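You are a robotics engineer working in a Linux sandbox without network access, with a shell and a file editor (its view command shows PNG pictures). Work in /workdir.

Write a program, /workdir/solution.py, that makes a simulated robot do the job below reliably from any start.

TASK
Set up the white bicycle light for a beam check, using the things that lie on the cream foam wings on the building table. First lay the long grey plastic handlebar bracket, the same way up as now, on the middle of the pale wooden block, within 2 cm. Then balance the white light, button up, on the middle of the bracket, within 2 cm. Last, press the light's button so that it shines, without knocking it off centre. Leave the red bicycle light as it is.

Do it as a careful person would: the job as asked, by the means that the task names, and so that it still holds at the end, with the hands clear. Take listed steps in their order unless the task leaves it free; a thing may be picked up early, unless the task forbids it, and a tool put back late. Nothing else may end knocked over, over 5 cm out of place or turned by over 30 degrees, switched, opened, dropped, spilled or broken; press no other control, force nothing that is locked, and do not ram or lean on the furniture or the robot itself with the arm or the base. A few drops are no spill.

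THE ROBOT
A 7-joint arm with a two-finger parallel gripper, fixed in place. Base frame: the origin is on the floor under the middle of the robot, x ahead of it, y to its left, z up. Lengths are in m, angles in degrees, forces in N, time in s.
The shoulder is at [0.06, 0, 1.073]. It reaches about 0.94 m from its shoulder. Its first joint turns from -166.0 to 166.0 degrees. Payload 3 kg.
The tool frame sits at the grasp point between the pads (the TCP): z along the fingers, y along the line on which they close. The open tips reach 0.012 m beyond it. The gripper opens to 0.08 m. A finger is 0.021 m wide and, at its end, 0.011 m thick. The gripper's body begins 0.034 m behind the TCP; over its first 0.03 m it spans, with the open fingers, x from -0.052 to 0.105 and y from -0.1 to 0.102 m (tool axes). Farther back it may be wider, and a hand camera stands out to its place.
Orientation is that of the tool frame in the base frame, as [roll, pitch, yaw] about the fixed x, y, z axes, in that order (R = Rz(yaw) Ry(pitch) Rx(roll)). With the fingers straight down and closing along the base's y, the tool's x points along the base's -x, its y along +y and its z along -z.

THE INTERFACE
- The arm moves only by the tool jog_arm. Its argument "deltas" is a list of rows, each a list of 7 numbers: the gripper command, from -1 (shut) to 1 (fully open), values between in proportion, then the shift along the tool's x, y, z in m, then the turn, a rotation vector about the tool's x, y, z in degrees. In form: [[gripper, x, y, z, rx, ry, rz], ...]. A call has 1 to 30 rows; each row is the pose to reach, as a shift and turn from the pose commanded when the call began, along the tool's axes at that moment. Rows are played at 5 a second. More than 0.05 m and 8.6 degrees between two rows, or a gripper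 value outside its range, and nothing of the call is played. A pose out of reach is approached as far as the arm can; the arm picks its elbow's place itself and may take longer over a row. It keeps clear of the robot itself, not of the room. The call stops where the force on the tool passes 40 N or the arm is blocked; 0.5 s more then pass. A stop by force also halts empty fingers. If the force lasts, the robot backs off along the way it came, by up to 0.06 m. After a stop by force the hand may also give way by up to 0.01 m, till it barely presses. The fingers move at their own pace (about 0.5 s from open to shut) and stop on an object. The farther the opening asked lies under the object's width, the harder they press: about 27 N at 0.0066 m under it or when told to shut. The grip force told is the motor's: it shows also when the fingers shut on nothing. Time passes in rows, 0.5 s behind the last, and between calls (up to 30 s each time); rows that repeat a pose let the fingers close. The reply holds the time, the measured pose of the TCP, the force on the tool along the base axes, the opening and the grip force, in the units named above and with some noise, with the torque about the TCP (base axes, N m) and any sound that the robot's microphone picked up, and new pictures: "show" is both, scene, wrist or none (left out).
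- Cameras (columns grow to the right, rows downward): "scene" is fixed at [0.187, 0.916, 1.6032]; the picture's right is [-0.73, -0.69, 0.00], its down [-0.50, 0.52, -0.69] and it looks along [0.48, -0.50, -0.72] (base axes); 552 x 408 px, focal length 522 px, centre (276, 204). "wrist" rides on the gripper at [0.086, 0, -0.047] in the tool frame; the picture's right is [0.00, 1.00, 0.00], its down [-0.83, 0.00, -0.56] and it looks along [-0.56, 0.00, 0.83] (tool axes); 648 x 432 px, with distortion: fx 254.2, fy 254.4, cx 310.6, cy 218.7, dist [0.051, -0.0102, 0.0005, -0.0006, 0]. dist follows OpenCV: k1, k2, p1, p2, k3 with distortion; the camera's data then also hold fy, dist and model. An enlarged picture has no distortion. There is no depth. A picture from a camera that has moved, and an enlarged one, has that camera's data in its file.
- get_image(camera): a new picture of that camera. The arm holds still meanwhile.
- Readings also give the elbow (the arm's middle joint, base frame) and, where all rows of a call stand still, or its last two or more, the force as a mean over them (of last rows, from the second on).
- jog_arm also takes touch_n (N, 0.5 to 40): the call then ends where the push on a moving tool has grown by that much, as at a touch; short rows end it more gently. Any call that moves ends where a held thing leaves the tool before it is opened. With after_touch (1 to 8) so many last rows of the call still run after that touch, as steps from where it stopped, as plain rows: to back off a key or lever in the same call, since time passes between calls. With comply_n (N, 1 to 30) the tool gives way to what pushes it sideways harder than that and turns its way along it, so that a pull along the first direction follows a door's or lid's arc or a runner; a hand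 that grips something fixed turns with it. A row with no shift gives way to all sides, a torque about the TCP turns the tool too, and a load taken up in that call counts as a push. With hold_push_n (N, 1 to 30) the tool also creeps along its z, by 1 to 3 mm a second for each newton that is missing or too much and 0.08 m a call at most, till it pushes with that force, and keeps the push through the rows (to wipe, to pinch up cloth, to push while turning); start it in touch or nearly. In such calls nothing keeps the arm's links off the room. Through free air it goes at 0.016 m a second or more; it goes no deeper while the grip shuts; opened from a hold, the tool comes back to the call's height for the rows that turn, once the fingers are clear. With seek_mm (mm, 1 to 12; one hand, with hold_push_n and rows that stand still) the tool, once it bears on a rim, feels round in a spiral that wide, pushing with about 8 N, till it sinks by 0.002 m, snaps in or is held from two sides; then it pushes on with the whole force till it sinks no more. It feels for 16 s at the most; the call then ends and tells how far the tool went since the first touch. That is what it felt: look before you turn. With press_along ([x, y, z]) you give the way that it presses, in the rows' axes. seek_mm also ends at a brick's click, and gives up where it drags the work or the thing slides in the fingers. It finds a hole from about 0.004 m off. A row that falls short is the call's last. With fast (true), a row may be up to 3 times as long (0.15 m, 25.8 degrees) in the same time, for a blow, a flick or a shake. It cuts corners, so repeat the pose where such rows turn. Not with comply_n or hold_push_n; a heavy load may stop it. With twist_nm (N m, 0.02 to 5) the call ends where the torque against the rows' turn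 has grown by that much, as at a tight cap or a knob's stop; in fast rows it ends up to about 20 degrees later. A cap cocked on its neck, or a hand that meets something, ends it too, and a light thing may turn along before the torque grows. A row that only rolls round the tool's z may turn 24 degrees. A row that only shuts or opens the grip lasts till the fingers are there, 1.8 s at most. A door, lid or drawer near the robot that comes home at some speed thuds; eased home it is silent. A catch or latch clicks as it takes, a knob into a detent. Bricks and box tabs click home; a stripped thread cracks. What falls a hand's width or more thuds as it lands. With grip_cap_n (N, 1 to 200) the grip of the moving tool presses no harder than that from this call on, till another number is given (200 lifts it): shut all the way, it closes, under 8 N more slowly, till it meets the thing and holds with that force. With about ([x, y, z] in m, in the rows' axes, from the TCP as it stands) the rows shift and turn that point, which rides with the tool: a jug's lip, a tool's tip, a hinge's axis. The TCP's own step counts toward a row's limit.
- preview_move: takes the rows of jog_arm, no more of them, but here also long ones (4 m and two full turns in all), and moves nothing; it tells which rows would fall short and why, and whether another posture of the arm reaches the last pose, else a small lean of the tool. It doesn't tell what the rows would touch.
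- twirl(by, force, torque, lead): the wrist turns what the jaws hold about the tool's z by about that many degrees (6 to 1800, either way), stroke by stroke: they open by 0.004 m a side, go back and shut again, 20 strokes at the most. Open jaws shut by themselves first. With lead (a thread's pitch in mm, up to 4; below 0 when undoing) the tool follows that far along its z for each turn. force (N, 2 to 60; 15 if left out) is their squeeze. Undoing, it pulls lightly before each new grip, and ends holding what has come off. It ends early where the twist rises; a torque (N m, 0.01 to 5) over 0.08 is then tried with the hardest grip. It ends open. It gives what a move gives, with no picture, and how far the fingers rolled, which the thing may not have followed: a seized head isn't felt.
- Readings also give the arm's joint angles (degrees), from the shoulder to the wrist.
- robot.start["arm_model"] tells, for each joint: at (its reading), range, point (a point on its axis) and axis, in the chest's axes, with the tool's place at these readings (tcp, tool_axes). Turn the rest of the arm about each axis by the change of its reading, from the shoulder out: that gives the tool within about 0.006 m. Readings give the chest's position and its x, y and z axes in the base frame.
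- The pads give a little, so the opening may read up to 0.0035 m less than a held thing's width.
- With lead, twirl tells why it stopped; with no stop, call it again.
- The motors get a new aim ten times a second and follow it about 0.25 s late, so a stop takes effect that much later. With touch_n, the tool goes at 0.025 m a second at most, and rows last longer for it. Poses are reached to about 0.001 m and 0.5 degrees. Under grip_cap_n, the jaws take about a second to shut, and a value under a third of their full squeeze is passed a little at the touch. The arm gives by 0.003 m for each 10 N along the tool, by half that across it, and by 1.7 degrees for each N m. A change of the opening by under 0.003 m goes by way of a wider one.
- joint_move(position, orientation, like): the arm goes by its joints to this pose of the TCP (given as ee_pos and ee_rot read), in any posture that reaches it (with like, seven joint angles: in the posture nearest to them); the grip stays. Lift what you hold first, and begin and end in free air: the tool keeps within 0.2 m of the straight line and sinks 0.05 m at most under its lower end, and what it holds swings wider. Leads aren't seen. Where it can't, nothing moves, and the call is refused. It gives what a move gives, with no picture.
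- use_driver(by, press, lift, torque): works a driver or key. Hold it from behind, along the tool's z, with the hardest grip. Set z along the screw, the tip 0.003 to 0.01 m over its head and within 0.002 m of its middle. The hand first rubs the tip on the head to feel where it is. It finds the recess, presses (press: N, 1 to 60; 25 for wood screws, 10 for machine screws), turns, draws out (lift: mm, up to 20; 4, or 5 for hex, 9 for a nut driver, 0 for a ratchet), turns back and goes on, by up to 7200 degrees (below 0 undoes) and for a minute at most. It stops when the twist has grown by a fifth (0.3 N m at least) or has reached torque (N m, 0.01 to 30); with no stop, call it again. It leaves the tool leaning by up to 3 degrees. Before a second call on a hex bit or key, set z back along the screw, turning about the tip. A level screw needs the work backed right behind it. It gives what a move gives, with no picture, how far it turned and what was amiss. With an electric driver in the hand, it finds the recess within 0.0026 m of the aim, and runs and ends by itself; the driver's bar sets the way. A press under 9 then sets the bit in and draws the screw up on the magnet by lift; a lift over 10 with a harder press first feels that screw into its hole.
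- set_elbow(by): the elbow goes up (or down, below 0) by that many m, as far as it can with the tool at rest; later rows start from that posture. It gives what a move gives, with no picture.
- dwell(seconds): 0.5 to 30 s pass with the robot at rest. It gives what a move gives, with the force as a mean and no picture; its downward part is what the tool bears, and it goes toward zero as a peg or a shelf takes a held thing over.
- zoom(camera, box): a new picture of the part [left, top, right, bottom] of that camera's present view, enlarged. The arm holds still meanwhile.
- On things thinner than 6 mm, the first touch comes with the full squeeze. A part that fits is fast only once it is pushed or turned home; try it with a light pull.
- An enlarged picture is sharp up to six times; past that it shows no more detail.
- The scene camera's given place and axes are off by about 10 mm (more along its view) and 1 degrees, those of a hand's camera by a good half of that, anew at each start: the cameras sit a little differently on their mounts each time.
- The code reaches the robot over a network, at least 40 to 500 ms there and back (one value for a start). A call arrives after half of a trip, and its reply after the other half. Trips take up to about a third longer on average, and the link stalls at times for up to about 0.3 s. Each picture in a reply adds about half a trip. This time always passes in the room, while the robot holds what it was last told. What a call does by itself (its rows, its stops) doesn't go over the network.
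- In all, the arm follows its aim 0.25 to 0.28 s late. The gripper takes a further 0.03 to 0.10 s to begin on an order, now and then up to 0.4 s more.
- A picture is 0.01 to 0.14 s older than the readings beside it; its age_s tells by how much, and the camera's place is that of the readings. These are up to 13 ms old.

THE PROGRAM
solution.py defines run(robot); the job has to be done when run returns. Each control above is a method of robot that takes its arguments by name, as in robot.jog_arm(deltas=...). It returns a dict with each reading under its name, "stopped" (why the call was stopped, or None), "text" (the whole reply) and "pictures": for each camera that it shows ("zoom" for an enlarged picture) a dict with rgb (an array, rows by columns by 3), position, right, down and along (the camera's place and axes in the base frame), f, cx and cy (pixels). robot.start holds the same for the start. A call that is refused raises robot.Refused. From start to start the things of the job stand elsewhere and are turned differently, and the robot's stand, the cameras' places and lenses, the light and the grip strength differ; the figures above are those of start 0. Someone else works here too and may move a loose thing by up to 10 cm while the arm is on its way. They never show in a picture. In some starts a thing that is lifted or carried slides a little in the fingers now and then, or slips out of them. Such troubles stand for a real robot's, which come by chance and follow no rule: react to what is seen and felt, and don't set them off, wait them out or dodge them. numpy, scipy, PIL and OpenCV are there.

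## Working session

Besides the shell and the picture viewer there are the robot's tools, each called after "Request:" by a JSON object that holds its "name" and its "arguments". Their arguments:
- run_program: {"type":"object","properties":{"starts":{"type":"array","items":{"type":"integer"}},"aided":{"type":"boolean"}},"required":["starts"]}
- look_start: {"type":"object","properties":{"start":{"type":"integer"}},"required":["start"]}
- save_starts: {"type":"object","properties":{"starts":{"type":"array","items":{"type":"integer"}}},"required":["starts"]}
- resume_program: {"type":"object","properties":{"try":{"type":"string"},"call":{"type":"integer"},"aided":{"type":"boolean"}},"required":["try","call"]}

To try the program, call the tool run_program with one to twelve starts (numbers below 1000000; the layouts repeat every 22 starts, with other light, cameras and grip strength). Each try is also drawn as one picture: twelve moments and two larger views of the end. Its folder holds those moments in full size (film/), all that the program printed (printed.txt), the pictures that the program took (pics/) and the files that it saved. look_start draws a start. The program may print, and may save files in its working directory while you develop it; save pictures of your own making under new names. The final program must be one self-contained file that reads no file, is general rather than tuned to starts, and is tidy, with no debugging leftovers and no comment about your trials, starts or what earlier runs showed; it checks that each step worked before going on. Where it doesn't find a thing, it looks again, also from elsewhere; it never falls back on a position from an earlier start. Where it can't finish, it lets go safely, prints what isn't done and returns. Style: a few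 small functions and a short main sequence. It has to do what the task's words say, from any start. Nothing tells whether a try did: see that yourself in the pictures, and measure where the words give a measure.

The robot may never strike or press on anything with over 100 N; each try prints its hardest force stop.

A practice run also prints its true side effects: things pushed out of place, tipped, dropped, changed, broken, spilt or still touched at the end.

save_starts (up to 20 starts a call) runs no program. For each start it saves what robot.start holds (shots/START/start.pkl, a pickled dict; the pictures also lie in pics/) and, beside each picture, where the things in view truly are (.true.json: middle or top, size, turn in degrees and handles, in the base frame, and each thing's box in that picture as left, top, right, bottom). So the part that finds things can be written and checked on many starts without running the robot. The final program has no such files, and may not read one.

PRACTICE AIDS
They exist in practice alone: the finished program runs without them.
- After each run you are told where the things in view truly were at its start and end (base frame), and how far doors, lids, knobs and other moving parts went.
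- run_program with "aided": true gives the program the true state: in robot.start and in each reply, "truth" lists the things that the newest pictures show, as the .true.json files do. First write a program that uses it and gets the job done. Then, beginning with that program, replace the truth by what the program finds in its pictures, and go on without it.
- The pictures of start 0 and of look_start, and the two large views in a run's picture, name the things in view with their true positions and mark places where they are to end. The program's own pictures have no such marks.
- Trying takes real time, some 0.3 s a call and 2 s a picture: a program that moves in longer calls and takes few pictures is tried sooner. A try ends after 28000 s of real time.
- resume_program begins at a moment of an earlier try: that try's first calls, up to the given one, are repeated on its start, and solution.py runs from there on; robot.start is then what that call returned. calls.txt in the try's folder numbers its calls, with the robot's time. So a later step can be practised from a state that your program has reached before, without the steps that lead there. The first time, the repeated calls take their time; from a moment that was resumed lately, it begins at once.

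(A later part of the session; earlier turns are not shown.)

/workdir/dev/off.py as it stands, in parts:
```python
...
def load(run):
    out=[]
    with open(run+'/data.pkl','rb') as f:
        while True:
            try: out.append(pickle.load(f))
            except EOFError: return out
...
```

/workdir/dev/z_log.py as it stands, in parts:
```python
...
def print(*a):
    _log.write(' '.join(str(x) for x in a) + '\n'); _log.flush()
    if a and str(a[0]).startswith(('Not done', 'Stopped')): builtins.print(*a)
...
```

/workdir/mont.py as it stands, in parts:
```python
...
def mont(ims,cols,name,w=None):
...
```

```bash
cd /workdir && cat dev/c_see.py
```

```text
# ---------------------------------------------------------------- pictures

def tones(rgb):
    """Brightness, warmth and greenness, in a form that exposure and colour cast only shift."""
    red, green, blue = np.moveaxis(np.log(np.float32(rgb) + 40), -1, 0)
    return np.dstack([(red + green + blue) / 3, 1.5 * (red - blue), 1.5 * (2 * green - red - blue)])


class View:
    """A picture from the hand camera, with the fingers and what they hold masked out."""

    def __init__(self, hand, picture):
        self.hand, self.picture, self.tones = hand, picture, tones(picture["rgb"])
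        self.lens = np.array([[picture["f"], 0, picture["cx"]],
                              [0, picture.get("fy", picture["f"]), picture["cy"]], [0, 0, 1]])
        self.dist = np.array(picture.get("dist", np.zeros(5)), float)
        hulls = [[(x, side * (hand.width / 2 + y), z) for x in (-0.013, 0.013) for y, z in
                  ((-0.002, 0.014), (0.014, 0.014), (0.034, -0.03), (-0.002, -0.03))] for side in (-1, 1)]
        if hand.holding:
            hulls.append(list(product((-0.045, 0.045), (-0.018, 0.018), (-0.006, 0.014))))
        self.hulls = [hand.pos + attitude(hand.az, hand.lean).apply(hull) for hull in hulls]

    eye = property(lambda self: self.camera(self.hand.mount)[0])
    clear = cached_property(lambda self: self.mask(7))

    def mask(self, margin):
        """One at the pixels that show the room, zero at and near those that show the hand."""
        clear = np.ones(self.tones.shape[:2], np.float32)
        for hull in self.hulls:
            cv2.fillConvexPoly(clear, cv2.convexHull(np.int32(self.project(hull))), 0)
        clear[-20:] = 0
        return cv2.erode(clear, np.ones((margin, margin)))

    def camera(self, mount):
        """The camera's place and its axes (rows), corrected for how it sits on its mount."""
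        axes = np.array([self.picture[name] for name in ("right", "down", "along")])
        return (self.picture["position"] + mount[:3] @ axes,
                Rotation.from_rotvec(mount[3:]).as_matrix() @ axes)

    def project(self, points):
        eye, axes = self.camera(self.hand.mount)
        local = (points - eye) @ axes.T
        flat = np.clip(local[..., :2] / np.maximum(local[..., 2:], 1e-3), -2, 2)
        square = np.sum(flat ** 2, -1, keepdims=True)
        flat *= 1 + self.dist[0] * square + self.dist[1] * square ** 2
        return np.float32(flat * np.diag(self.lens)[:2] + self.lens[:2, 2])

    def sample(self, points):
        """The tones at a grid of points in space, and which of the points are in sight."""
        pixels = self.project(points)
        seen = np.uint8(cv2.remap(self.clear, pixels, None, cv2.INTER_LINEAR) > 0.99)
        return (cv2.remap(self.tones, pixels, None, cv2.INTER_LINEAR, borderMode=cv2.BORDER_REPLICATE),
                cv2.erode(seen, np.ones((3, 3))) > 0)

    @cached_property
    def features(self):
        """Sight lines, in the camera's axes, to distinct points, and codes to recognise them by."""
        sift = cv2.SIFT_create(1500, contrastThreshold=0.015)
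        keys, codes = sift.detectAndCompute(self.picture["rgb"], np.uint8(self.mask(45)))
        if len(keys) < 2:
            return np.zeros((2, 3)), np.zeros((2, 128), np.float32)
        flat = cv2.undistortPoints(np.array([key.pt for key in keys]), self.lens, self.dist)[:, 0]
        return np.c_[flat, np.ones(len(flat))], codes


def look(hand):
    return View(hand, hand.robot.get_image(camera="wrist")["pictures"]["wrist"])


def look_from(hand, eye, az, lean=CAMERA_DOWN):
    """Take a picture with the camera at eye; far out, the hand feels its way there."""
    pos = eye - attitude(az, lean).apply(CAMERA)
    beyond = max(0, radius(eye) - 0.8)
    hand.travel(pos - heading(bearing(eye)) * beyond, az, lean)
    if beyond:
        hand.feel(pos, 8, step=0.02)
    return look(hand)


def calibrate(hand, views):
    """Find how the camera sits on its mount: all sight lines to one point must meet."""
    if len(hand.views) >= 13:
        return
    hand.views += views
    pairs = []
    for one, two in combinations(hand.views, 2):
        (rays1, codes1), (rays2, codes2) = one.features, two.features
        good = [best for best, second in cv2.BFMatcher().knnMatch(codes1, codes2, k=2)
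                if best.distance < 0.75 * second.distance]
        pairs.append((one, rays1[[m.queryIdx for m in good]], two, rays2[[m.trainIdx for m in good]]))

    def misses(mount):
        for one, rays1, two, rays2 in pairs:
            (eye1, axes1), (eye2, axes2) = one.camera(mount), two.camera(mount)
            normal1, normal2 = np.cross(eye2 - eye1, rays1 @ axes1), np.cross(eye2 - eye1, rays2 @ axes2)
            scale = np.sqrt(np.sum(normal1 ** 2 + normal2 ** 2, 1) + 1e-6)
            yield np.sum(normal1 * (rays2 @ axes2), 1) / scale

    spread = np.repeat([0.01, 0.02], 3)
    for noise in (0.015, 0.005, 0.002):
        fit = least_squares(lambda x: np.concatenate([*misses(x * spread), x * noise]) / noise,
                            hand.mount / spread, loss="cauchy", max_nfev=25)
        hand.mount = fit.x * spread


# ---------------------------------------------------------------- finding things

def grid(centre, half, pitch):
    """A level square of points around centre; columns run along x, rows along y."""
    steps = np.arange(-round(half / pitch), round(half / pitch) + 1) * pitch
    return centre + np.dstack([*np.meshgrid(steps, steps), np.zeros((len(steps),) * 2)])


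def within(points, thing, spot, margin=0.0):
    """Which points lie over the thing's footprint, widened by margin."""
    along, across = ((points - spot.pos) @ heading(spot.yaw + turn) for turn in (0, 90))
    return (abs(along) < thing.length / 2 + margin) & (abs(across) < thing.width / 2 + margin)


def edges(image):
    """The direction of the edge at each pixel, whichever side is the darker; zero where it is plain."""
    image = cv2.GaussianBlur(image, None, 0.7)
    dx, dy = (cv2.Sobel(image, cv2.CV_32F, *order, scale=1 / 8) for order in ((1, 0), (0, 1)))
    strength = np.sum(dx * dx + dy * dy, -1) + 0.02 ** 2
    return np.dstack([np.sum(dx * dx - dy * dy, -1), np.sum(2 * dx * dy, -1)]) / strength[..., None]


@cache
def portrait(thing, yaw, pitch):
    """The thing as seen from above at this heading: its tones, its edges and its inner part."""
    fine = cv2.resize(grid(np.zeros(3), thing.length * 0.65, pitch) * 1000, None, fx=3, fy=3)
    x, y = fine @ heading(yaw), fine @ heading(yaw + 90)
    rgb = np.zeros_like(fine) + WING
    for middle_x, middle_y, half_x, half_y, power, colour in thing.patches:
        rgb[abs((x - middle_x) / half_x) ** power + abs((y - middle_y) / half_y) ** power < 1] = colour
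    image = tones(cv2.resize(rgb, None, fx=1 / 3, fy=1 / 3, interpolation=cv2.INTER_AREA))
    inner = cv2.erode(np.uint8(np.any(rgb != WING, -1)), np.ones((9, 9)))[1::3, 1::3] > 0
    return image, edges(image), inner


def outline_match(field, bare, outline):
    """What share of an outline's uncovered edges is present, for each place it may take."""
    power = np.sum(outline ** 2, -1)
    expected = power.sum() if bare.all() else cv2.matchTemplate(np.float32(bare), power, cv2.TM_CCORR)
    return cv2.matchTemplate(field, outline, cv2.TM_CCORR) / np.maximum(expected, 0.45 * power.sum())


def match(view, thing, centre, half, pitch, yaws, cover=(), count=1):
    """The best few places for the thing in a level square, as (likeness up to 1, Spot)."""
    size = len(portrait(thing, 0, pitch)[0])
    points = grid(centre, half + size // 2 * pitch, pitch)
    image, seen = view.sample(points)
    bare = np.ones_like(seen)
    for other, spot in cover:
        bare &= ~within(points, other, spot, 0.003)
    usable = seen & (cv2.erode(np.uint8(bare), np.ones((3, 3))) > 0)
    field = edges(image) * usable[..., None]
    votes = np.array([outline_match(field, bare, portrait(thing, yaw % 360, pitch)[1]) for yaw in yaws])
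    found = []
    for _ in range(count):
        turn, row, column = np.unravel_index(votes.argmax(), votes.shape)
        window = np.s_[row:row + size, column:column + size]
        model, _, inner = portrait(thing, yaws[turn] % 360, pitch)
        outline = votes.max()
        shown, painted = (tone[inner & usable[window]][:, thing.tone] for tone in (image[window], model))
        pattern = 0
        if len(shown) > inner.sum() / 5:
            pattern = 2 * np.cov(shown, painted)[0, 1] / (shown.var() + painted.var() + 1e-6)
        found.append((min(outline, pattern + 0.25), Spot(points[window][size // 2, size // 2], yaws[turn])))
        alike = abs(wrap(np.array(yaws) - yaws[turn])) < 90
        votes[alike, max(row - 6, 0):row + 7, max(column - 6, 0):column + 7] = 0
    return found


def likest(matches):
    return max(matches, key=lambda found: found[0])


def refine(view, thing, spot, half, cover=()):
    """The closest match near a spot, as (likeness, Spot)."""
    yaws = range(spot.yaw - 10, spot.yaw + 11, 2)
    return match(view, thing, spot.pos, half, thing.width / 45, yaws, cover)[0]


def relief(views, centre):
    """Points around centre on which the views agree; they lie on the edges and marks of things."""
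    eye = views[0].eye
    rays = (grid(np.array([*centre[:2], WING_Z]), 0.18, 0.0014) - eye) / (WING_Z - eye[2])
    heights, scores = WING_Z + np.arange(-0.024, 0.07, 0.002), []
    for height in heights:
        samples = [view.sample(eye + rays * (height - eye[2])) for view in views]
        marks = [((image - cv2.blur(image, (7, 7)))[..., 0] * seen, seen) for image, seen in samples]
        shared = sum(2 * a * b for (a, _), (b, _) in combinations(marks, 2))
        energy = sum(a * a * b_seen + b * b * a_seen for (a, a_seen), (b, b_seen) in combinations(marks, 2))
        scores.append(cv2.blur(shared, (7, 7)) / (cv2.blur(energy, (7, 7)) + 3e-4))
    best, height = np.max(scores, 0), heights[np.argmax(scores, 0)]
    rival = np.max(scores, 0, where=abs(heights[:, None, None] - height) > 0.007, initial=0)
    sure = (best > 0.7) & (best > rival + 0.2) & (height < heights[-3])
    sure = cv2.erode(np.uint8(sure), np.ones((3, 3))) > 0
    return (eye + rays * (height[..., None] - eye[2]))[::2, ::2][sure[::2, ::2]]


def guesses(view, thing, centre, cover=()):
    """Rough matches near centre, at each of the levels on which the thing may rest."""
    tops = [np.array([*centre[:2], WING_Z + level + thing.height]) for level in thing.levels]
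    return [found for top in tops
            for found in match(view, thing, top, 0.13, thing.width / 22, range(0, 360, 8), cover, 8)]


def locate(view, points, thing, spot, cover=()):
    """The close match for a guess, at the height that the relief's points give: (likeness, Spot)."""
    own = within(points, thing, spot, -0.002)
    for other, place in cover:
        own &= ~within(points, other, place, 0.005)
    if own.sum() < 5:
        return 0, spot
    ray = spot.pos - view.eye
    pos = view.eye + ray * (np.median(points[own, 2]) - view.eye[2]) / ray[2]
    return refine(view, thing, Spot(pos, spot.yaw), thing.width / 6, cover)


def recognise(view, points, centre):
    """The Spots of the things that a close view shows near centre, the uppermost things first."""
    spots = {}
    for thing in (LIGHT, BRACKET, BLOCK):
        _, guess = likest(guesses(view, thing, centre, spots.items()))
        score, spot = locate(view, points, thing, guess, spots.items())
        if score > 0.52:
            spots[thing] = spot
    ground = min((spot.pos[2] - thing.height for thing, spot in spots.items()), default=0)
    raised = points[points[:, 2] > ground + 0.012]
    return {thing: spot._replace(around=raised) for thing, spot in spots.items()}


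def on_its_side(views, points, centre):
    """The Spot of the light, headed the way its button faces, if it lies on its side near centre."""
    found = [(0.58, None)]
    for view, (side, thing) in product(views, TIPPED.items()):
        usual = np.median(view.tones, (0, 1))
        for _, guess in guesses(view, thing, centre):
            score, spot = locate(view, points, thing, guess)
            plain, _ = view.sample(grid(spot.pos - heading(spot.yaw) * 0.012, 0.004, 0.001))
            bright, warm, green = np.median(plain, (0, 1)) - usual
            if bright > -0.45 and warm + green < -0.1:
                found.append((score, spot._replace(yaw=spot.yaw + 90 * side)))
    return likest(found)[1]


def inspect(hand, thing, pos):
    """Look at pos from straight above and from the sides; those views and the relief they show."""
    out = bearing(pos)
    eye = SHOULDER + heading(out) * np.clip(radius(pos) - 0.015, 0.51, 0.885)
    eye[2] = pos[2] + 0.15 + thing.length / 4
    views, top = [look_from(hand, eye, out)], hand.pos
    for side in (-150, 150) if radius(eye) > 0.75 else (-130, 0, 130):
        hand.move(top + heading(out + side) * 0.06)
        views.append(look(hand))
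    calibrate(hand, views)
    return views, relief(views, pos)


def survey(hand, shift=0):
    """Overlapping pictures from high up, around the place that the scene camera watches."""
    scene = hand.robot.start["pictures"]["scene"]
    distance = (WING_Z - scene["position"][2]) / scene["along"][2]
    aim = shift + bearing(scene["position"] + scene["along"] * distance)
    if not hand.holding:
        hand.open_to(0)
    views = [look_from(hand, SHOULDER + heading(aim + swing) * reach + UP * 0.13, aim + swing + turn, lean)
             for swing, reach, turn, lean in SURVEY]
    calibrate(hand, views)
    return views


def sightings(views, thing):
    """Places that look like the thing in the views that have them in sight, the likeliest first."""
    rated, pitch = [], thing.width / 20
    for view in views:
        below = np.array([*view.eye[:2], WING_Z + thing.height])
        for _, spot in match(view, thing, below, 0.27, pitch, range(0, 360, 10), count=8):
            yaws = range(spot.yaw - 10, spot.yaw + 11, 5)
            scores = [match(other, thing, spot.pos, 0.012, pitch, yaws)[0][0]
                      for other in views if level_gap(other.eye, spot.pos) < 0.29
                      and other.sample(grid(spot.pos, thing.width / 2, 0.005))[1].all()]
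            if scores and radius(spot.pos) < 1:
                rated.append((np.mean(scores + [max(scores)]), spot.pos))
    places = []
    for score, pos in sorted(rated, key=lambda entry: -entry[0]):
        if score > 0.4 and all(level_gap(pos, place) > 0.05 for place in places):
            places.append(pos)
    return places[:3]


def still_there(hand, thing, spot):
    """Whether the part of the thing's outline that is in sight lies where it did."""
    pitch = thing.width / 30
    outline = portrait(thing, spot.yaw % 360, pitch)[1]
    image, seen = look(hand).sample(grid(spot.pos, len(outline) // 2 * pitch + 0.005, pitch))
    return outline_match(edges(image) * seen[..., None], seen, outline).max() > 0.28


def glow(hand, spot):
    """How bright the light's lens is in blue, in an enlarged view from above and a little in front."""
    eye = spot.pos + heading(spot.yaw) * (LENS - 0.04) + UP * 0.14
    eye -= heading(bearing(eye)) * max(0, radius(eye) - 0.925)
    hand.open_to(0.08)
    middle = np.clip(look_from(hand, eye, bearing(eye)).project(spot.pos), 80, (565, 350))
    box = np.int32([*middle - 80, *middle + 80]).tolist()
    view = View(hand, hand.robot.zoom(camera="wrist", box=box)["pictures"]["zoom"])
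    _, spot = refine(view, LIGHT, spot, 0.008)
    axes = np.array([heading(spot.yaw), heading(spot.yaw + 90), UP])
    lens = spot.pos + grid(np.array([LENS - 0.0035, 0, -0.006]), 0.004, 0.00025) @ axes
    return np.median(view.sample(lens)[0] @ [1, -1 / 3, 0], 0).max()
```

```bash
cd /workdir && cat dev/d_job.py; cat dev/z_log.py; cat mk.sh fin.sh g.sh
```

```text
# ---------------------------------------------------------------- handling

def first_in_reach(pos, headings, leans=UPRIGHT_FIRST):
    """The first (az, lean) in which the hand reaches the air over pos."""
    attitudes = (pair for pair in product(headings, leans) if reachable(pos + UP * 0.056, *pair))
    return next(attitudes, (bearing(pos), 40))


def poking(pos, az, lean):
    """Where the TCP is when the lowest edge of the closed fingers is at pos."""
    edge = 0.012 * np.sin(np.radians(lean)) - 0.009 * np.cos(np.radians(lean)) * np.clip(lean / 8, -1, 1)
    return pos + UP * tip_drop(lean) - heading(az) * edge


def tip_back(hand, spot):
    """Roll the light from its side on to its underside, with the edge of the fingertips on top of it."""
    face, turns = heading(spot.yaw), sorted(range(-135, 181, 45), key=abs)
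    az, lean = first_in_reach(spot.pos, [spot.yaw + turn for turn in turns], (24, 18, 32))
    pos = poking(spot.pos, az, lean) - face * (0.006 + 0.009 * abs(face @ heading(az + 90)))
    hand.open_to(0)
    if hand.travel(pos + UP * 0.014, az, lean) and not hand.feel(pos - UP * 0.006, 2, step=0.002):
        pivot = hand.pos - UP * (LIGHT.width + 0.0015)
        arc = [pivot + LIGHT.width * (UP * np.cos(turn) - face * np.sin(turn))
               for turn in np.radians(range(0, 55, 5))]
        hand.follow([np.array([*point, az, lean]) for point in arc], touch_n=15)
    hand.move(hand.pos + UP * 0.03, step=0.015)


def find(hand, thing, known, hints):
    """Look closely for the thing at the hints, then all around; note what is seen in known."""
    wider = (pos for shift in (-12, 12) for pos in sightings(survey(hand, shift), thing))
    for pos in chain(hints, wider):
        for _ in range(4):
            views, points = inspect(hand, thing, pos)
            spots = recognise(views[0], points, pos)
            known.update({other: spot for other, spot in spots.items() if level_gap(spot.pos, pos) < 0.045})
            if thing in spots:
                if known.get(thing) is spots[thing]:
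                    return
                pos = spots[thing].pos
            elif thing is LIGHT and (tipped := on_its_side(views, points, pos)):
                tip_back(hand, tipped)
                pos = tipped.pos + UP * (LIGHT.height - LIGHT.width)
            else:
                break
    raise Unfinished(f"the {thing.name} is not to be seen the right way up")


def opening_for(width, skew):
    return width + 0.018 + 0.0006 * max(0, abs(skew) - 14)


def crowding(grip, opening, points):
    """How surely (0 to 1) the open hand would meet raised points on its way down to the grip."""
    x, y, z = attitude(grip.az, grip.lean).inv().apply(points - grip.pos).T
    fingers = (abs(x) < 0.012) & (z < 0.01) & (abs(abs(y) - opening / 2 - 0.005) < 0.01 - 0.2 * z)
    body = ((abs(x) < 0.032) & (abs(y) < 0.103)) | ((abs(x - 0.025) < 0.085) & (abs(y) < 0.03))
    return 1 - np.exp(-np.sum(fingers | (body & (z < -0.024 - 0.35 * abs(x)))) / 8)


def plan_grip(thing, spot, places, widest_skew, liked_lean, failed):
    """The best (Grip, opening) in reach, or None: clear of other things, square on, leaning as
    liked, with the strap behind, and unlike the grips that failed."""
    near = spot.around[np.linalg.norm(spot.around - spot.pos, axis=1) < 0.15]
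    near, ranked = near[~within(near, thing, spot, 0.006)], []
    for (along, width, cost), turn, skew, lean, aside in product(
            places, (0, 180), range(-widest_skew, widest_skew + 1, 7), range(-15, 40, 5), (0, -0.004, 0.004)):
        az, opening = spot.yaw + turn + skew, opening_for(width, skew)
        pos = (spot.pos + heading(spot.yaw) * along + heading(az + 90) * aside
               + UP * (tip_drop(lean) + 0.002 - thing.height))
        if not reachable(pos + UP * 0.03, az, lean):
            continue
        grip = Grip(pos, az, lean, width, along if turn else -along, turn)
        cost += 8 * crowding(grip, opening, near) + (skew / 16) ** 2 + 200 * abs(aside)
        cost += max(0, liked_lean - lean) / 8 + abs(lean) / 40 + 1.5 * bool(thing.strap and not turn)
        cost += abs(wrap(az - bearing(pos), -309)) / 250
        cost += 30 * max(0, radius(pos + attitude(az, lean).apply([0.11, 0, -0.065])) - 0.88)
        for old in failed:
            if level_gap(old.pos, pos) < 0.02:
                cost += abs(lean) / 8 + 3 * (abs(wrap(2 * (az - old.az))) < 20 and abs(lean - old.lean) < 18)
        ranked.append((cost, grip, opening))
    return min(ranked, key=lambda entry: entry[0])[1:] if ranked else None


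def take(hand, grip):
    """From over the grip, feel down to it and close the fingers; True if the thing is held."""
    if hand.feel(grip.pos + UP * 0.028, step=0.02):
        hand.feel(grip.pos)
    if np.linalg.norm(hand.pos - grip.pos) < 0.007:
        hand.open_to(0)
        if abs(hand.width - grip.width) < 0.005:
            return True
    let_go(hand)
    return False


def let_go(hand):
    """Let a held thing settle between barely open fingers, then open them and rise."""
    if hand.holding:
        hand.open_to(hand.width + 0.005)
        hand.open_to(min(hand.width + 0.014, 0.08))
    hand.move(hand.pos + UP * 0.03, step=0.015)


def carry(hand, thing, grip, goal, known, strap, step=0.03):
    """Take the held thing over the goal (x, y, z, az, lean) as low as the things on the way allow,
    so that a slip does no harm. The strap hangs down this far along it. True if it is still held."""
    raised = [spot.around for other, spot in known.items() if other is not thing]
    raised.append(known[thing].around[~within(known[thing].around, thing, known[thing], 0.008)])
    for other in known.keys() - {thing}:
        points = grid(known[other].pos, 0.1, 0.005)
        raised.append(points[within(points, other, known[other])])
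    raised, path, heights = np.concatenate(raised), np.array([hand.pose, *line(hand.pose, goal, step)]), []
    for pose in path:
        middle = pose[:3] + heading(pose[3]) * grip.ahead
        along, across = ((raised - middle) @ heading(pose[3] + grip.turn + turn) for turn in (0, 90))
        under = (abs(across) < 0.033) & (abs(along - strap / 2) < (thing.length + strap) / 2 + 0.015)
        droop = np.clip(1.6 * (along - thing.length / 2), 0, 0.75 * strap)
        sag = thing.length / 2 * np.sin(np.radians(abs(pose[4] - grip.lean)))
        obstacle = np.sort(np.where(under, raised[:, 2] + droop, 0))[-4]
        heights.append(max(grip.pos[2] + 0.028, obstacle + sag + 0.03))
    rows = np.arange(len(path))
    path[:, 2] = [np.max(heights - 0.02 * np.maximum(abs(rows - row) - 1, 0)) for row in rows]
    hand.follow([*line(hand.pose, path[0]), *path[1:]])
    return hand.holding


def lower(hand, pos, slack):
    """Lower the held thing until it rests, with the TCP no more than slack over pos."""
    if hand.pos[2] > pos[2] + slack + 0.02:
        hand.move(pos + UP * (slack + 0.01), step=0.015)
    for force, extra in ((2.5, 0), (3.5, 0), (5.0, 0.008)):
        if not hand.holding or hand.feel(pos - UP * 0.008, force, step=0.004):
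            return False
        if hand.pos[2] < pos[2] + slack + extra:
            return True
    return False


def set_down(hand):
    """Lower whatever is still held until it rests, and let it go."""
    if hand.holding:
        hand.feel(np.array([*hand.pos[:2], WING_Z]), 3, step=0.004)
        let_go(hand)


def plan_release(grip, base, spot):
    """The hand pose that puts the held thing's middle on that of base, leaning as nearly as it was
    gripped. The bracket is laid pointing away from the robot, and the light along the bracket."""
    headings = [bearing(spot.pos) - 5] if base is BLOCK else range(spot.yaw, spot.yaw + 360, 30)
    ranked = []
    for az, lean in product(headings, range(-15, 41)):
        pos = spot.pos - heading(az) * grip.ahead + UP * (tip_drop(grip.lean) + 0.002)
        if all(reachable(pos + UP * 0.06 - heading(az) * short, az, lean) for short in (0, 0.11)):
            askew = abs(wrap(2 * (az - spot.yaw))) / 2 + abs(wrap(az - bearing(pos))) / 10
            ranked.append((abs(lean - grip.lean) + askew, pos, az, lean))
    if not ranked:
        raise Unfinished(f"the {base.name} is out of reach")
    return min(ranked, key=lambda entry: entry[0])[1:]


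def put(hand, thing, grip, base, known):
    """Bring the held thing in over the middle of base and set it down there; else put it back."""
    def bring(short, strap, step=0.03):
        goal = [*(pos - heading(az) * short), az, lean]
        return hand.holding and carry(hand, thing, grip, goal, known, strap, step)

    trailing, leading = (thing.strap, 0) if grip.turn else (0, thing.strap)
    for attempt in range(3):
        spot = known[base]
        pos, az, lean = plan_release(grip, base, spot)
        slack = 0.009 + thing.length / 2 * np.sin(np.radians(abs(lean - grip.lean)))
        if trailing:
            bring(0.11, trailing)
        ready = bring(0.055, leading) and (attempt or still_there(hand, base, spot))
        if ready and bring(0, leading, step=0.005) and lower(hand, pos, slack):
            return let_go(hand)
        if not hand.holding:
            return
        find(hand, base, known, [spot.pos])
        if base is BRACKET and not centred(known, BRACKET, BLOCK, 0.016):
            break
    carry(hand, thing, grip, [*grip.pos, grip.az, grip.lean], known, thing.strap)
    set_down(hand)


def draw_in(hand):
    """Pull a thing that is held by its end away from the edge of reach, and let it go."""
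    out = bearing(hand.pos)
    turn = np.clip(wrap(2 * (out - hand.az)) / 2, -15, 15)
    goal = hand.pos + UP * 0.006 - heading(out) * 0.06
    hand.follow(line(hand.pose, [*goal, hand.az + turn, hand.lean], 0.012))
    set_down(hand)


def transfer(hand, thing, base, known, failed):
    """One try at moving the thing to the middle of base, and a look at where it then lies."""
    spot = known[thing]
    _, liked = first_in_reach(known[base].pos + UP * 0.02, [bearing(known[base].pos)])
    firm = plan_grip(thing, spot, thing.grips, 21, liked, failed)
    plan = firm or plan_grip(thing, spot, thing.ends, 35, 0, failed)
    if not plan:
        raise Unfinished(f"the {thing.name} is out of reach")
    grip, opening = plan
    hand.open_to(opening)
    hand.travel(overhead(grip.pos, grip.pos[2] + 0.05), grip.az, grip.lean)
    seen = still_there(hand, thing, spot) or any(level_gap(old.pos, grip.pos) < 0.02 for old in failed)
    if not (seen and take(hand, grip)):
        failed.append(grip)
        return find(hand, thing, known, [spot.pos])
    if firm:
        put(hand, thing, grip, base, known)
    else:
        draw_in(hand)
    last = hand.pos + heading(hand.az) * grip.ahead
    last[2] = known[base].pos[2] + thing.height if level_gap(last, known[base].pos) < 0.08 else spot.pos[2]
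    find(hand, thing, known, [last, spot.pos])


def press(hand, spot, force):
    """Press the light's button straight down, with the lowest edge of the closed fingers."""
    button = spot.pos + heading(spot.yaw) * BUTTON + UP * 0.002
    headings = sorted(range(spot.yaw, spot.yaw + 360, 45),
                      key=lambda az: abs(wrap(az - bearing(button))) + 90 * bool((az - spot.yaw) % 180))
    az, lean = first_in_reach(button, headings)
    pos = poking(button, az, lean)
    hand.open_to(0)
    if hand.travel(pos + UP * 0.012, az, lean):
        down = line(hand.pose, [*(pos - UP * 0.009), az, lean], 0.001)
        back = line(down[-1], [*(pos + UP * 0.02), az, lean], 0.015)
        hand.follow([*down, *back], touch_n=force, after_touch=3)


# ---------------------------------------------------------------- the job

def centred(known, thing, base, tolerance):
    """Whether the thing was last seen resting on the middle of base."""
    if thing not in known or base not in known:
        return False
    offset = known[thing].pos - known[base].pos
    return np.hypot(*offset[:2]) < tolerance and abs(offset[2] - thing.height) < 0.009


def stack(hand, thing, base, known, tolerance=0.009):
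    """Move the thing until it has been set down, and is seen to lie, on the middle of base."""
    failed = []
    for attempt in range(10):
        if centred(known, thing, base, tolerance if attempt < 3 else 0.016) and not hand.dropped:
            return
        if (base is BRACKET and not centred(known, BRACKET, BLOCK, 0.016)
                and not within(known[LIGHT].pos, BRACKET, known[BRACKET], 0.015)):
            stack(hand, BRACKET, BLOCK, known)
        transfer(hand, thing, base, known, failed)
    raise Unfinished(f"the {thing.name} does not stay on the {base.name}")


def switch_on(hand, known):
    """Press the button until the lens is seen to light up with the light still on the middle."""
    for force in (2.5, 2.5, 3, 4, 8, 3, 4, 8):
        spot = known[LIGHT]
        before = glow(hand, spot)
        press(hand, spot, force)
        lit = glow(hand, spot) > before + 0.12
        find(hand, LIGHT, known, [spot.pos])
        if lit and centred(known, LIGHT, BRACKET, 0.014):
            return True
        stack(hand, LIGHT, BRACKET, known, 0.014)
    return False


def report(known, shining):
    """Print whatever part of the job is not done."""
    for thing, base in ((BRACKET, BLOCK), (LIGHT, BRACKET)):
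        if not centred(known, thing, base, 0.018):
            print(f"Not done: the {thing.name} is not on the middle of the {base.name}.")
    if not shining:
        print("Not done: the white light is not switched on.")


def run(robot):
    hand, known, shining = Hand(robot), {}, False
    try:
        views = survey(hand)
        for thing in (BLOCK, LIGHT, BRACKET):
            find(hand, thing, known, sightings(views, thing))
        stack(hand, BRACKET, BLOCK, known)
        stack(hand, LIGHT, BRACKET, known)
        shining = switch_on(hand, known)
    except (Unfinished, robot.Refused) as reason:
        print("Stopped:", reason)
    set_down(hand)
    hand.move(overhead(hand.pos, TRAVEL_Z + 0.08))
    report(known, shining)

import pickle, sys, re, builtins
_log = open('log.txt', 'w'); _T = {}; _tag = ['']
_N = {'wooden block': ('spruce block', .009), 'bracket': ('handlebar bracket', .008), 'white light on its side': ('white bicycle light', .0155), 'white light': ('white bicycle light', .0085)}
def print(*a):
    _log.write(' '.join(str(x) for x in a) + '\n'); _log.flush()
    if a and str(a[0]).startswith(('Not done', 'Stopped')): builtins.print(*a)
def _err(thing, spot):
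    t = _T.get(_N[thing.name][0])
    if not t: return ''
    return 'err %s %d tilt %d' % (np.int32(np.round((spot.pos - t['centre'] - UP * _N[thing.name][1]) * 1e3)), wrap(spot.yaw - t['yaw']), t['tilt'])
_follow, _open = Hand.follow, Hand.open_to
def follow(s, path, **o):
    ok = _follow(s, path, **o); r = s.reply; who = sys._getframe(1)
    while who.f_code.co_name in ('move', 'feel'): who = who.f_back
    heard = re.findall(r'heard[^\n]*', r['text'])
    print('go', '%5.1f' % r['clock'], who.f_code.co_name, np.round(path[-1][:3], 3), 'az', round(s.az), 'ln', round(s.lean), 'e', np.round((s.pos - path[-1][:3]) * 1e3).astype(int), 'w', r['grip_width'], r['grip_force'],
          'zmax %.3f' % max(p[2] for p in path) if who.f_code.co_name == 'carry' else '', '' if ok else 'STOP ' + (r['stopped'] or 'short')[17:45], heard or '')
    return ok
def open_to(s, w):
    _open(s, w); print('open', round(w, 3), s.width, s.reply['grip_force'], re.findall(r'heard[^\n]*', s.reply['text']) or '')
Hand.follow, Hand.open_to = follow, open_to
def look(hand):
    r = hand.robot.get_image(camera='wrist'); _T.clear(); _T.update({x['name']: x for x in r.get('truth', [])}); who = sys._getframe(1)
    while who.f_code.co_name in ('look_from', '<listcomp>'): who = who.f_back
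    with open('data.pkl', 'ab') as f:
        pickle.dump(dict(tag=who.f_code.co_name, pic=r['pictures']['wrist'], truth=r.get('truth', []), ee_pos=hand.pos, ee_rot=hand.reply['ee_rot'], width=hand.width, holding=hand.holding, mount=hand.mount, clock=hand.reply['clock']), f)
    return View(hand, r['pictures']['wrist'])
def _wrap(name, after):
    f = globals()[name]
    def g(*a):
        out = f(*a); after(out, *a); return out
    globals()[name] = g
_S = []
_wrap('locate', lambda out, v, p, t, *a: _S.append((t, *out)))
def _flush(*a):
    print('SEE', ' | '.join('%s %d %s %d %s' % (t.name[:5] if t not in TIPPED.values() else 'tipped', sc * 100, sp.pos.round(3), sp.yaw, _err(t, sp)) if sc > 0.52 else '(%s %d)' % (t.name[:5], sc * 100) for t, sc, sp in _S if sc > 0.42)); _S.clear()
_wrap('recognise', _flush); _wrap('on_its_side', lambda out, *a: (print('SEE side', out and (out.pos.round(3), out.yaw, _err(TIPPED[1], out)), sorted(int(s[1] * 100) for s in _S)[-4:]), _S.clear()))
_wrap('sightings', lambda out, v, t: print('SIGHT', t.name, *[p[:2].round(3) for p in out]))
_O = [0]
_wrap('outline_match', lambda out, *a: _O.__setitem__(0, out))
_wrap('still_there', lambda out, h, t, s: print('STILL', t.name, out, '%.2f' % _O[0].max(), _err(t, s)))
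_wrap('glow', lambda out, h, s: print('SHINES', '%.2f' % out))
_wrap('plan_grip', lambda out, t, s, pl, sk, lk, f: print('GRIP', out and '%s az %d skew %d turn %d lean %d ahead %.3f crowd %.2f' % (out[0].pos.round(3), out[0].az, wrap(out[0].az - s.yaw - out[0].turn), out[0].turn, out[0].lean, out[0].ahead, crowding(*out, s.around[~within(s.around, t, s, 0.006)].tolist() or [[0, 0, 0]])), 'liked', lk))

_View = View
class View(_View):
    def __init__(s, hand, picture):
        _View.__init__(s, hand, picture)
        if sys._getframe(1).f_code.co_name == 'glow':
            with open('zoom.pkl', 'ab') as f: pickle.dump(picture, f)
cd /workdir; cat dev/a_head.py dev/b_motion.py dev/c_see.py dev/d_job.py dev/z_log.py > solution.py; python3 -c "import ast;ast.parse(open('solution.py').read())"
cd /workdir; cat dev/a_head.py dev/b_motion.py dev/c_see.py dev/d_job.py > solution.py; python3 -c "import solution"; awk 'length>110{print FNR": "length}' solution.py; wc -l solution.py
for f in "$@"; do echo "== $f"; grep -E '^(SEE|STILL.*False|SHINES|GRIP|END|Not|open 0 0.0[1-9][0-9]* [0-9]\.)|STOP|heard|zmax (1|0.9[89])' $f/log.txt | grep -vE 'lower.* (8|9|10|11|12|13)\] w' | sed 's/  */ /g; s/STOP.*on the tool chan[a-z]*/TOUCH/; s/\[ /[/g; s/\b0\././g; s/ tilt [0-5]\b//g; s/ | ([a-z]* [0-9/-]*)//g; s/ crowd .00//' | cut -c1-170; done
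```

View /workdir/runs/033_start73/film.png

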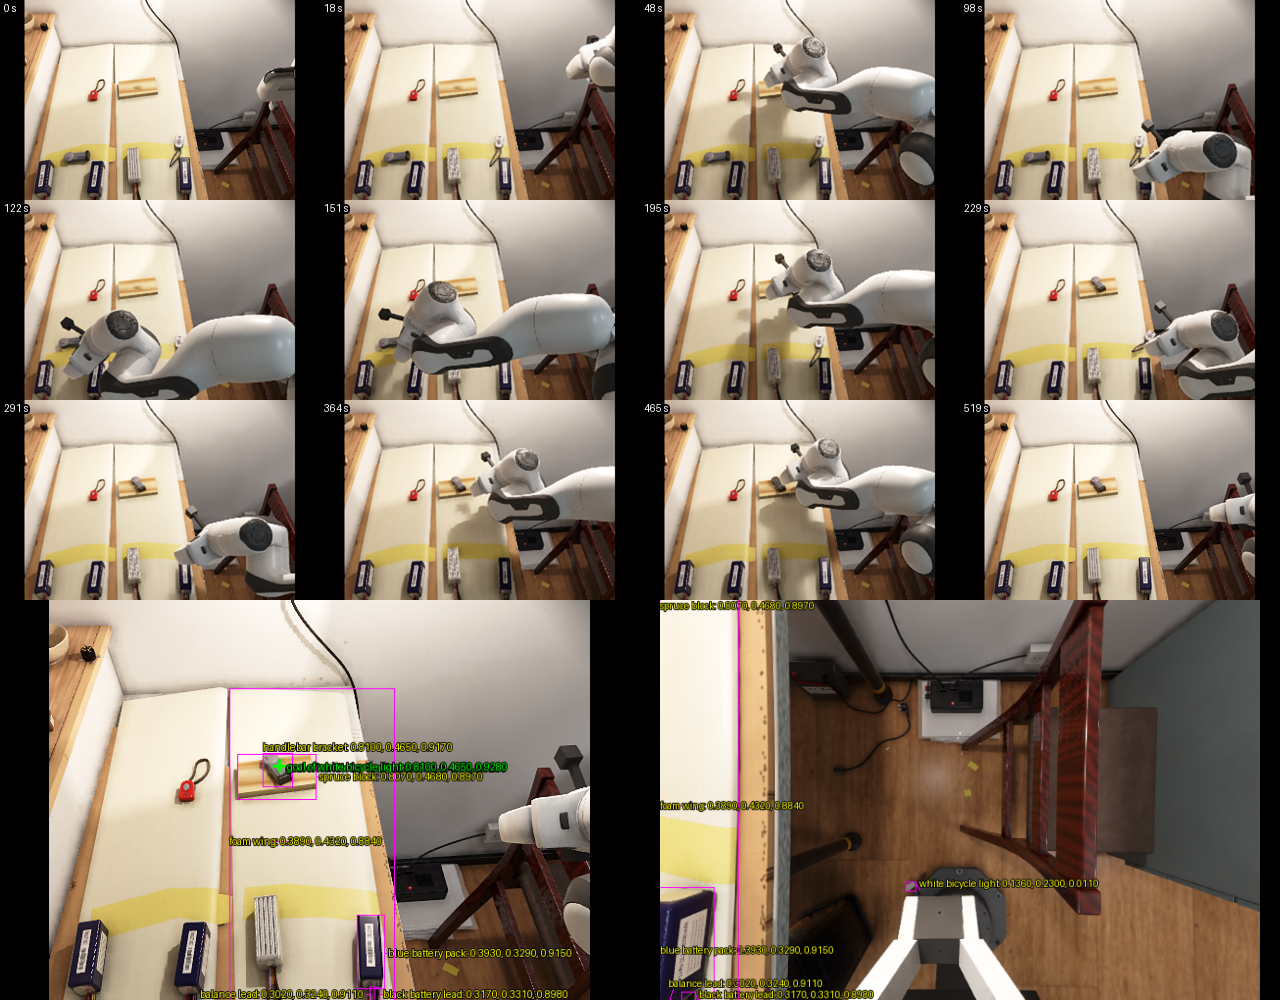

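```bash
cd /workdir && cat dev/mont.py mont.py 2>/dev/null | head -40; ls dev; python3 - <<'E'
import json,glob
for f in sorted(glob.glob('runs/033_start73/pics/*_wrist.json'))[:48]:
    d=json.load(open(f)); print(f[-14:], [round(x,3) for x in d['position']])
E
```

```text
import pickle,numpy as np,cv2,sys
def mont(ims,cols,name,w=None):
    H=max(i.shape[0] for i in ims);W=max(i.shape[1] for i in ims)
    rows=(len(ims)+cols-1)//cols
    M=np.zeros((rows*H,cols*W,3),np.uint8)
    for k,i in enumerate(ims):
        if i.ndim==2: i=np.dstack([i]*3)
        M[(k//cols)*H:(k//cols)*H+i.shape[0],(k%cols)*W:(k%cols)*W+i.shape[1]]=i
    if w: M=cv2.resize(M,(w,int(M.shape[0]*w/M.shape[1])),interpolation=cv2.INTER_AREA)
    cv2.imwrite(name,M[...,::-1])
if __name__=='__main__':
  for c in ('scene','wrist'):
    for g in range(2):
        ims=[]
        for s in range(g*12,g*12+12):
            i=pickle.load(open(f'shots/{s}/start.pkl','rb'))['pictures'][c]['rgb'].copy()
            cv2.putText(i,str(s),(5,25),0,.8,(255,0,0),2);ims.append(i)
        mont(ims,3,f'v/{c}{g}.png')
a_head.py
b_motion.py
c_see.py
c_truth.py
d_job.py
e1.py
e2.py
e3.py
e4.py
e5.py
e6.py
geo.py
lens.py
lens2.py
lib0.py
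lib1.py
logp.py
mounts.pkl
off.py
p_match.py
p_things.py
p_view.py
rel.py
rows.pkl
t.py
t1.py
t10.py
t11.py
t12.py
t13.py
t14.py
t15.py
t16.py
t17.py
t18.py
t19.py
t2.py
t20.py
t21.py
t22.py
t23.py
t24.py
t25.py
t26.py
t3.py
t4.py
t5.py
t6.py
t7.py
t8.py
t9.py
x1.py
x2.py
x3.py
x4.py
z_log.py
000_wrist.json [0.347, 0.073, 1.242]
005_wrist.json [0.407, 0.488, 1.202]
009_wrist.json [0.555, 0.282, 1.204]
013_wrist.json [0.659, 0.048, 1.203]
016_wrist.json [0.771, 0.021, 1.203]
020_wrist.json [0.734, 0.251, 1.203]
024_wrist.json [0.622, 0.449, 1.202]
027_wrist.json [0.44, 0.599, 1.203]
032_wrist.json [0.795, 0.458, 1.097]
035_wrist.json [0.767, 0.404, 1.097]
037_wrist.json [0.736, 0.455, 1.097]
041_wrist.json [0.51, 0.318, 1.068]
043_wrist.json [0.506, 0.259, 1.069]
046_wrist.json [0.557, 0.352, 1.069]
048_wrist.json [0.452, 0.33, 1.068]
053_wrist.json [0.484, 0.668, 1.08]
056_wrist.json [0.483, 0.607, 1.079]
058_wrist.json [0.429, 0.641, 1.08]
063_wrist.json [0.483, 0.693, 1.03]
068_wrist.json [0.486, 0.667, 1.078]
070_wrist.json [0.484, 0.608, 1.079]
072_wrist.json [0.433, 0.64, 1.077]
077_wrist.json [0.547, 0.694, 1.08]
079_wrist.json [0.542, 0.634, 1.08]
082_wrist.json [0.492, 0.67, 1.08]
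087_wrist.json [0.542, 0.708, 1.042]
093_wrist.json [0.796, 0.462, 1.023]
105_wrist.json [0.795, 0.455, 1.097]
107_wrist.json [0.767, 0.402, 1.097]
109_wrist.json [0.735, 0.453, 1.097]
114_wrist.json [0.586, 0.321, 1.042]
122_wrist.json [0.558, 0.341, 1.075]
124_wrist.json [0.553, 0.281, 1.075]
126_wrist.json [0.609, 0.375, 1.074]
129_wrist.json [0.501, 0.356, 1.074]
132_wrist.json [0.534, 0.278, 1.065]
135_wrist.json [0.524, 0.218, 1.065]
137_wrist.json [0.586, 0.308, 1.066]
139_wrist.json [0.476, 0.297, 1.066]
145_wrist.json [0.579, 0.254, 1.036]
153_wrist.json [0.555, 0.293, 1.064]
155_wrist.json [0.545, 0.232, 1.064]
157_wrist.json [0.607, 0.324, 1.062]
159_wrist.json [0.5, 0.311, 1.065]
164_wrist.json [0.535, 0.277, 1.064]
166_wrist.json [0.525, 0.217, 1.063]
168_wrist.json [0.586, 0.308, 1.064]
170_wrist.json [0.479, 0.295, 1.065]
```

```bash
cd /workdir && python3 - <<'E'
import cv2,sys
from mont import mont
ims=[]
for n in ('041','114','122','132','145','153'):
    i=cv2.imread(f'runs/033_start73/pics/{n}_wrist.png')[...,::-1].copy(); cv2.putText(i,n,(5,25),0,.8,(255,0,0),2); ims.append(i)
mont(ims,3,'v/a.png',1700)
E
```

```text
(no output)
```

View /workdir/v/a.png

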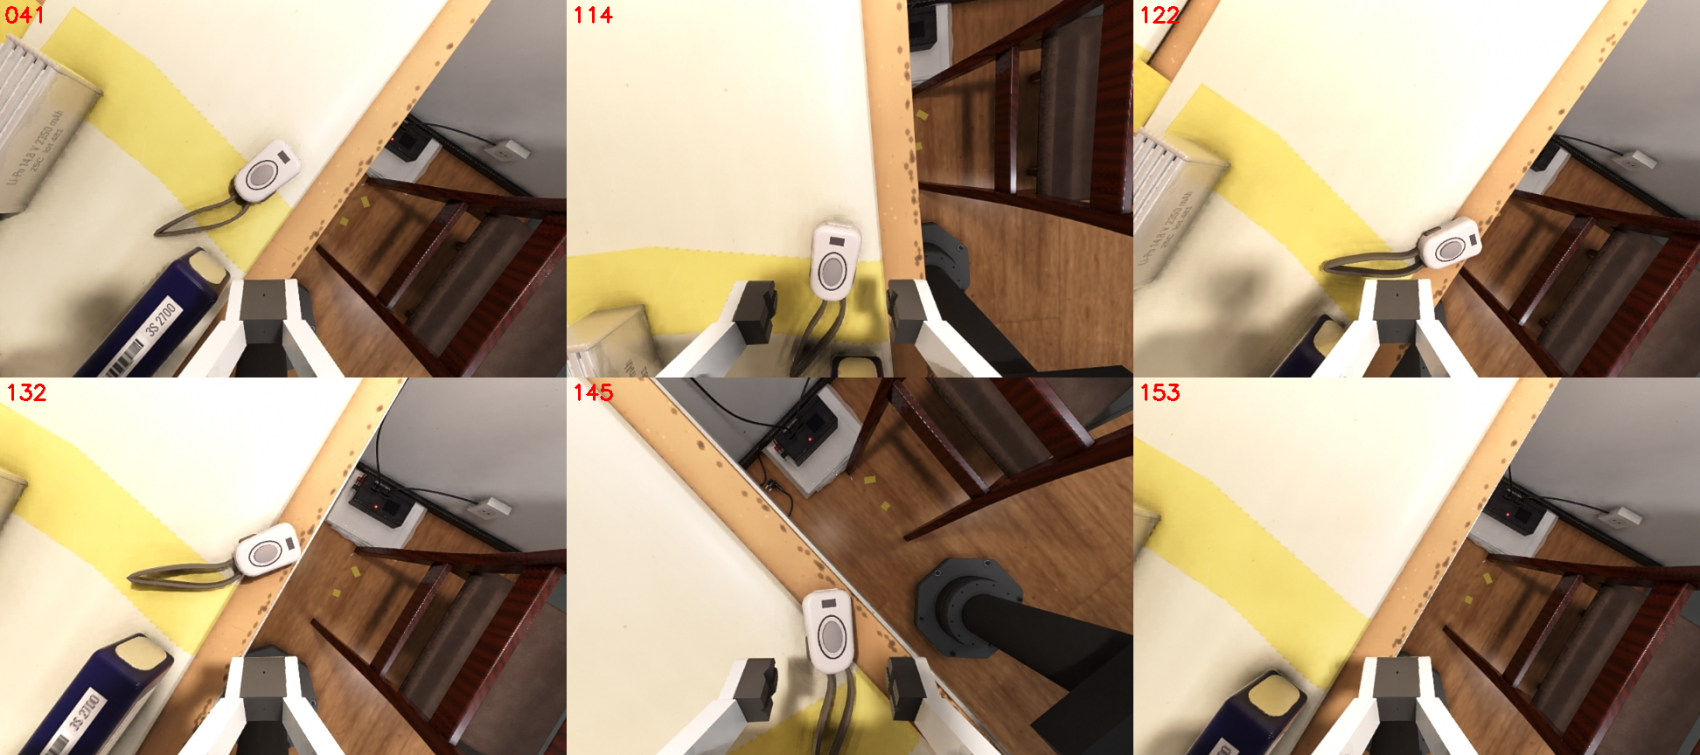

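```bash
cd /workdir && sh mk.sh && echo ok
```

```text
ok
```

Request:
{"name": "run_program", "arguments": {"starts": [73], "aided": true}}

```text
start 73: the program ran to its end; ended at 338 s after 163 calls; force stops 0; side effects: none; picture: runs/034_start73/film.png
truly, at the start (base frame, m): handlebar bracket middle [0.493, 0.682, 0.9], turned -90.0 degrees; spruce block middle [0.807, 0.468, 0.897], turned 93.0 degrees; white bicycle light middle [0.522, 0.329, 0.903], turned 164.0 degrees; white light button middle [0.519, 0.331, 0.912], slid to -0.0 (shut 0.0, open 0.001); blue battery pack middle [0.393, 0.329, 0.915], turned -96.0 degrees; balance lead middle [0.302, 0.324, 0.911], turned to -0.1 degrees (shut -80.0, open 80.0); rubber strap middle [0.471, 0.348, 0.896], turned to 0.2 degrees (shut -85.0, open 85.0); black battery lead middle [0.317, 0.331, 0.898], turned to -0.3 degrees (shut -70.0, open 70.0); red battery lead middle [0.314, 0.345, 0.9], turned to -0.5 degrees (shut -70.0, open 70.0); foam wing middle [0.389, 0.432, 0.884], turned -90.0 degrees
truly, at the end (base frame, m): handlebar bracket middle [0.81, 0.471, 0.917], turned -153.0 degrees; spruce block middle [0.807, 0.468, 0.897], turned 93.0 degrees; white bicycle light middle [0.813, 0.471, 0.935], turned -152.0 degrees; white light button middle [0.81, 0.47, 0.945], slid to -0.0 (shut 0.0, open 0.001); rubber strap middle [0.763, 0.449, 0.933], turned to -4.1 degrees (shut -85.0, open 85.0); foam wing middle [0.389, 0.432, 0.884], turned -90.0 degrees; white battery pack middle [0.444, 0.489, 0.904], turned -88.0 degrees; blue battery pack middle [0.393, 0.329, 0.915], turned -96.0 degrees; red light button middle [0.775, 0.65, 0.91], slid to -0.0 (shut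 0.0, open 0.001); red bicycle light middle [0.772, 0.65, 0.9], turned 0.0 degrees; rubber strap middle [0.827, 0.631, 0.896], turned to 0.2 degrees (shut -85.0, open 85.0); fibreboard building board middle [0.473, 0.555, 0.874], turned -90.0 degrees; black battery lead middle [0.363, 0.479, 0.892], turned to -0.5 degrees (shut -70.0, open 70.0); blue battery pack middle [0.403, 0.607, 0.914], turned -94.0 degrees; balance lead middle [0.327, 0.485, 0.9], turned to -1.6 degrees (shut -80.0, open 80.0); black battery lead middle [0.317, 0.331, 0.898], turned to -0.7 degrees (shut -70.0, open 70.0)
truly, parts that move: white light button slides from 0 (shut) to 1 (open) mm: -0 at the start, -0 to -0 on the way, -0 at the end; balance lead turns from -80 (shut) to 80 (open) degrees: -0.1 at the start, -1.6 to -0 on the way, -1.6 at the end; rubber strap turns from -85 (shut) to 85 (open) degrees: 0.2 at the start, 0.2 to 0.3 on the way, 0.3 at the end; black battery lead turns from -70 (shut) to 70 (open) degrees: -0.3 at the start, -0.5 to -0.3 on the way, -0.5 at the end; red battery lead turns from -70 (shut) to 70 (open) degrees: -0.5 at the start, -0.6 to -0.2 on the way, -0.2 at the end; balance lead turns from -80 (shut) to 80 (open) degrees: -0.9 at the start, -1.1 to -0.9 on the way, -1.1 at the end; black battery lead turns from -70 (shut) to 70 (open) degrees: -0.4 at the start, -0.5 to -0.4 on the way, -0.5 at the end; balance lead turns from -80 (shut) to 80 (open) degrees: -0.1 at the start, -0.1 to -0.1 on the way, -0.1 at the end
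```

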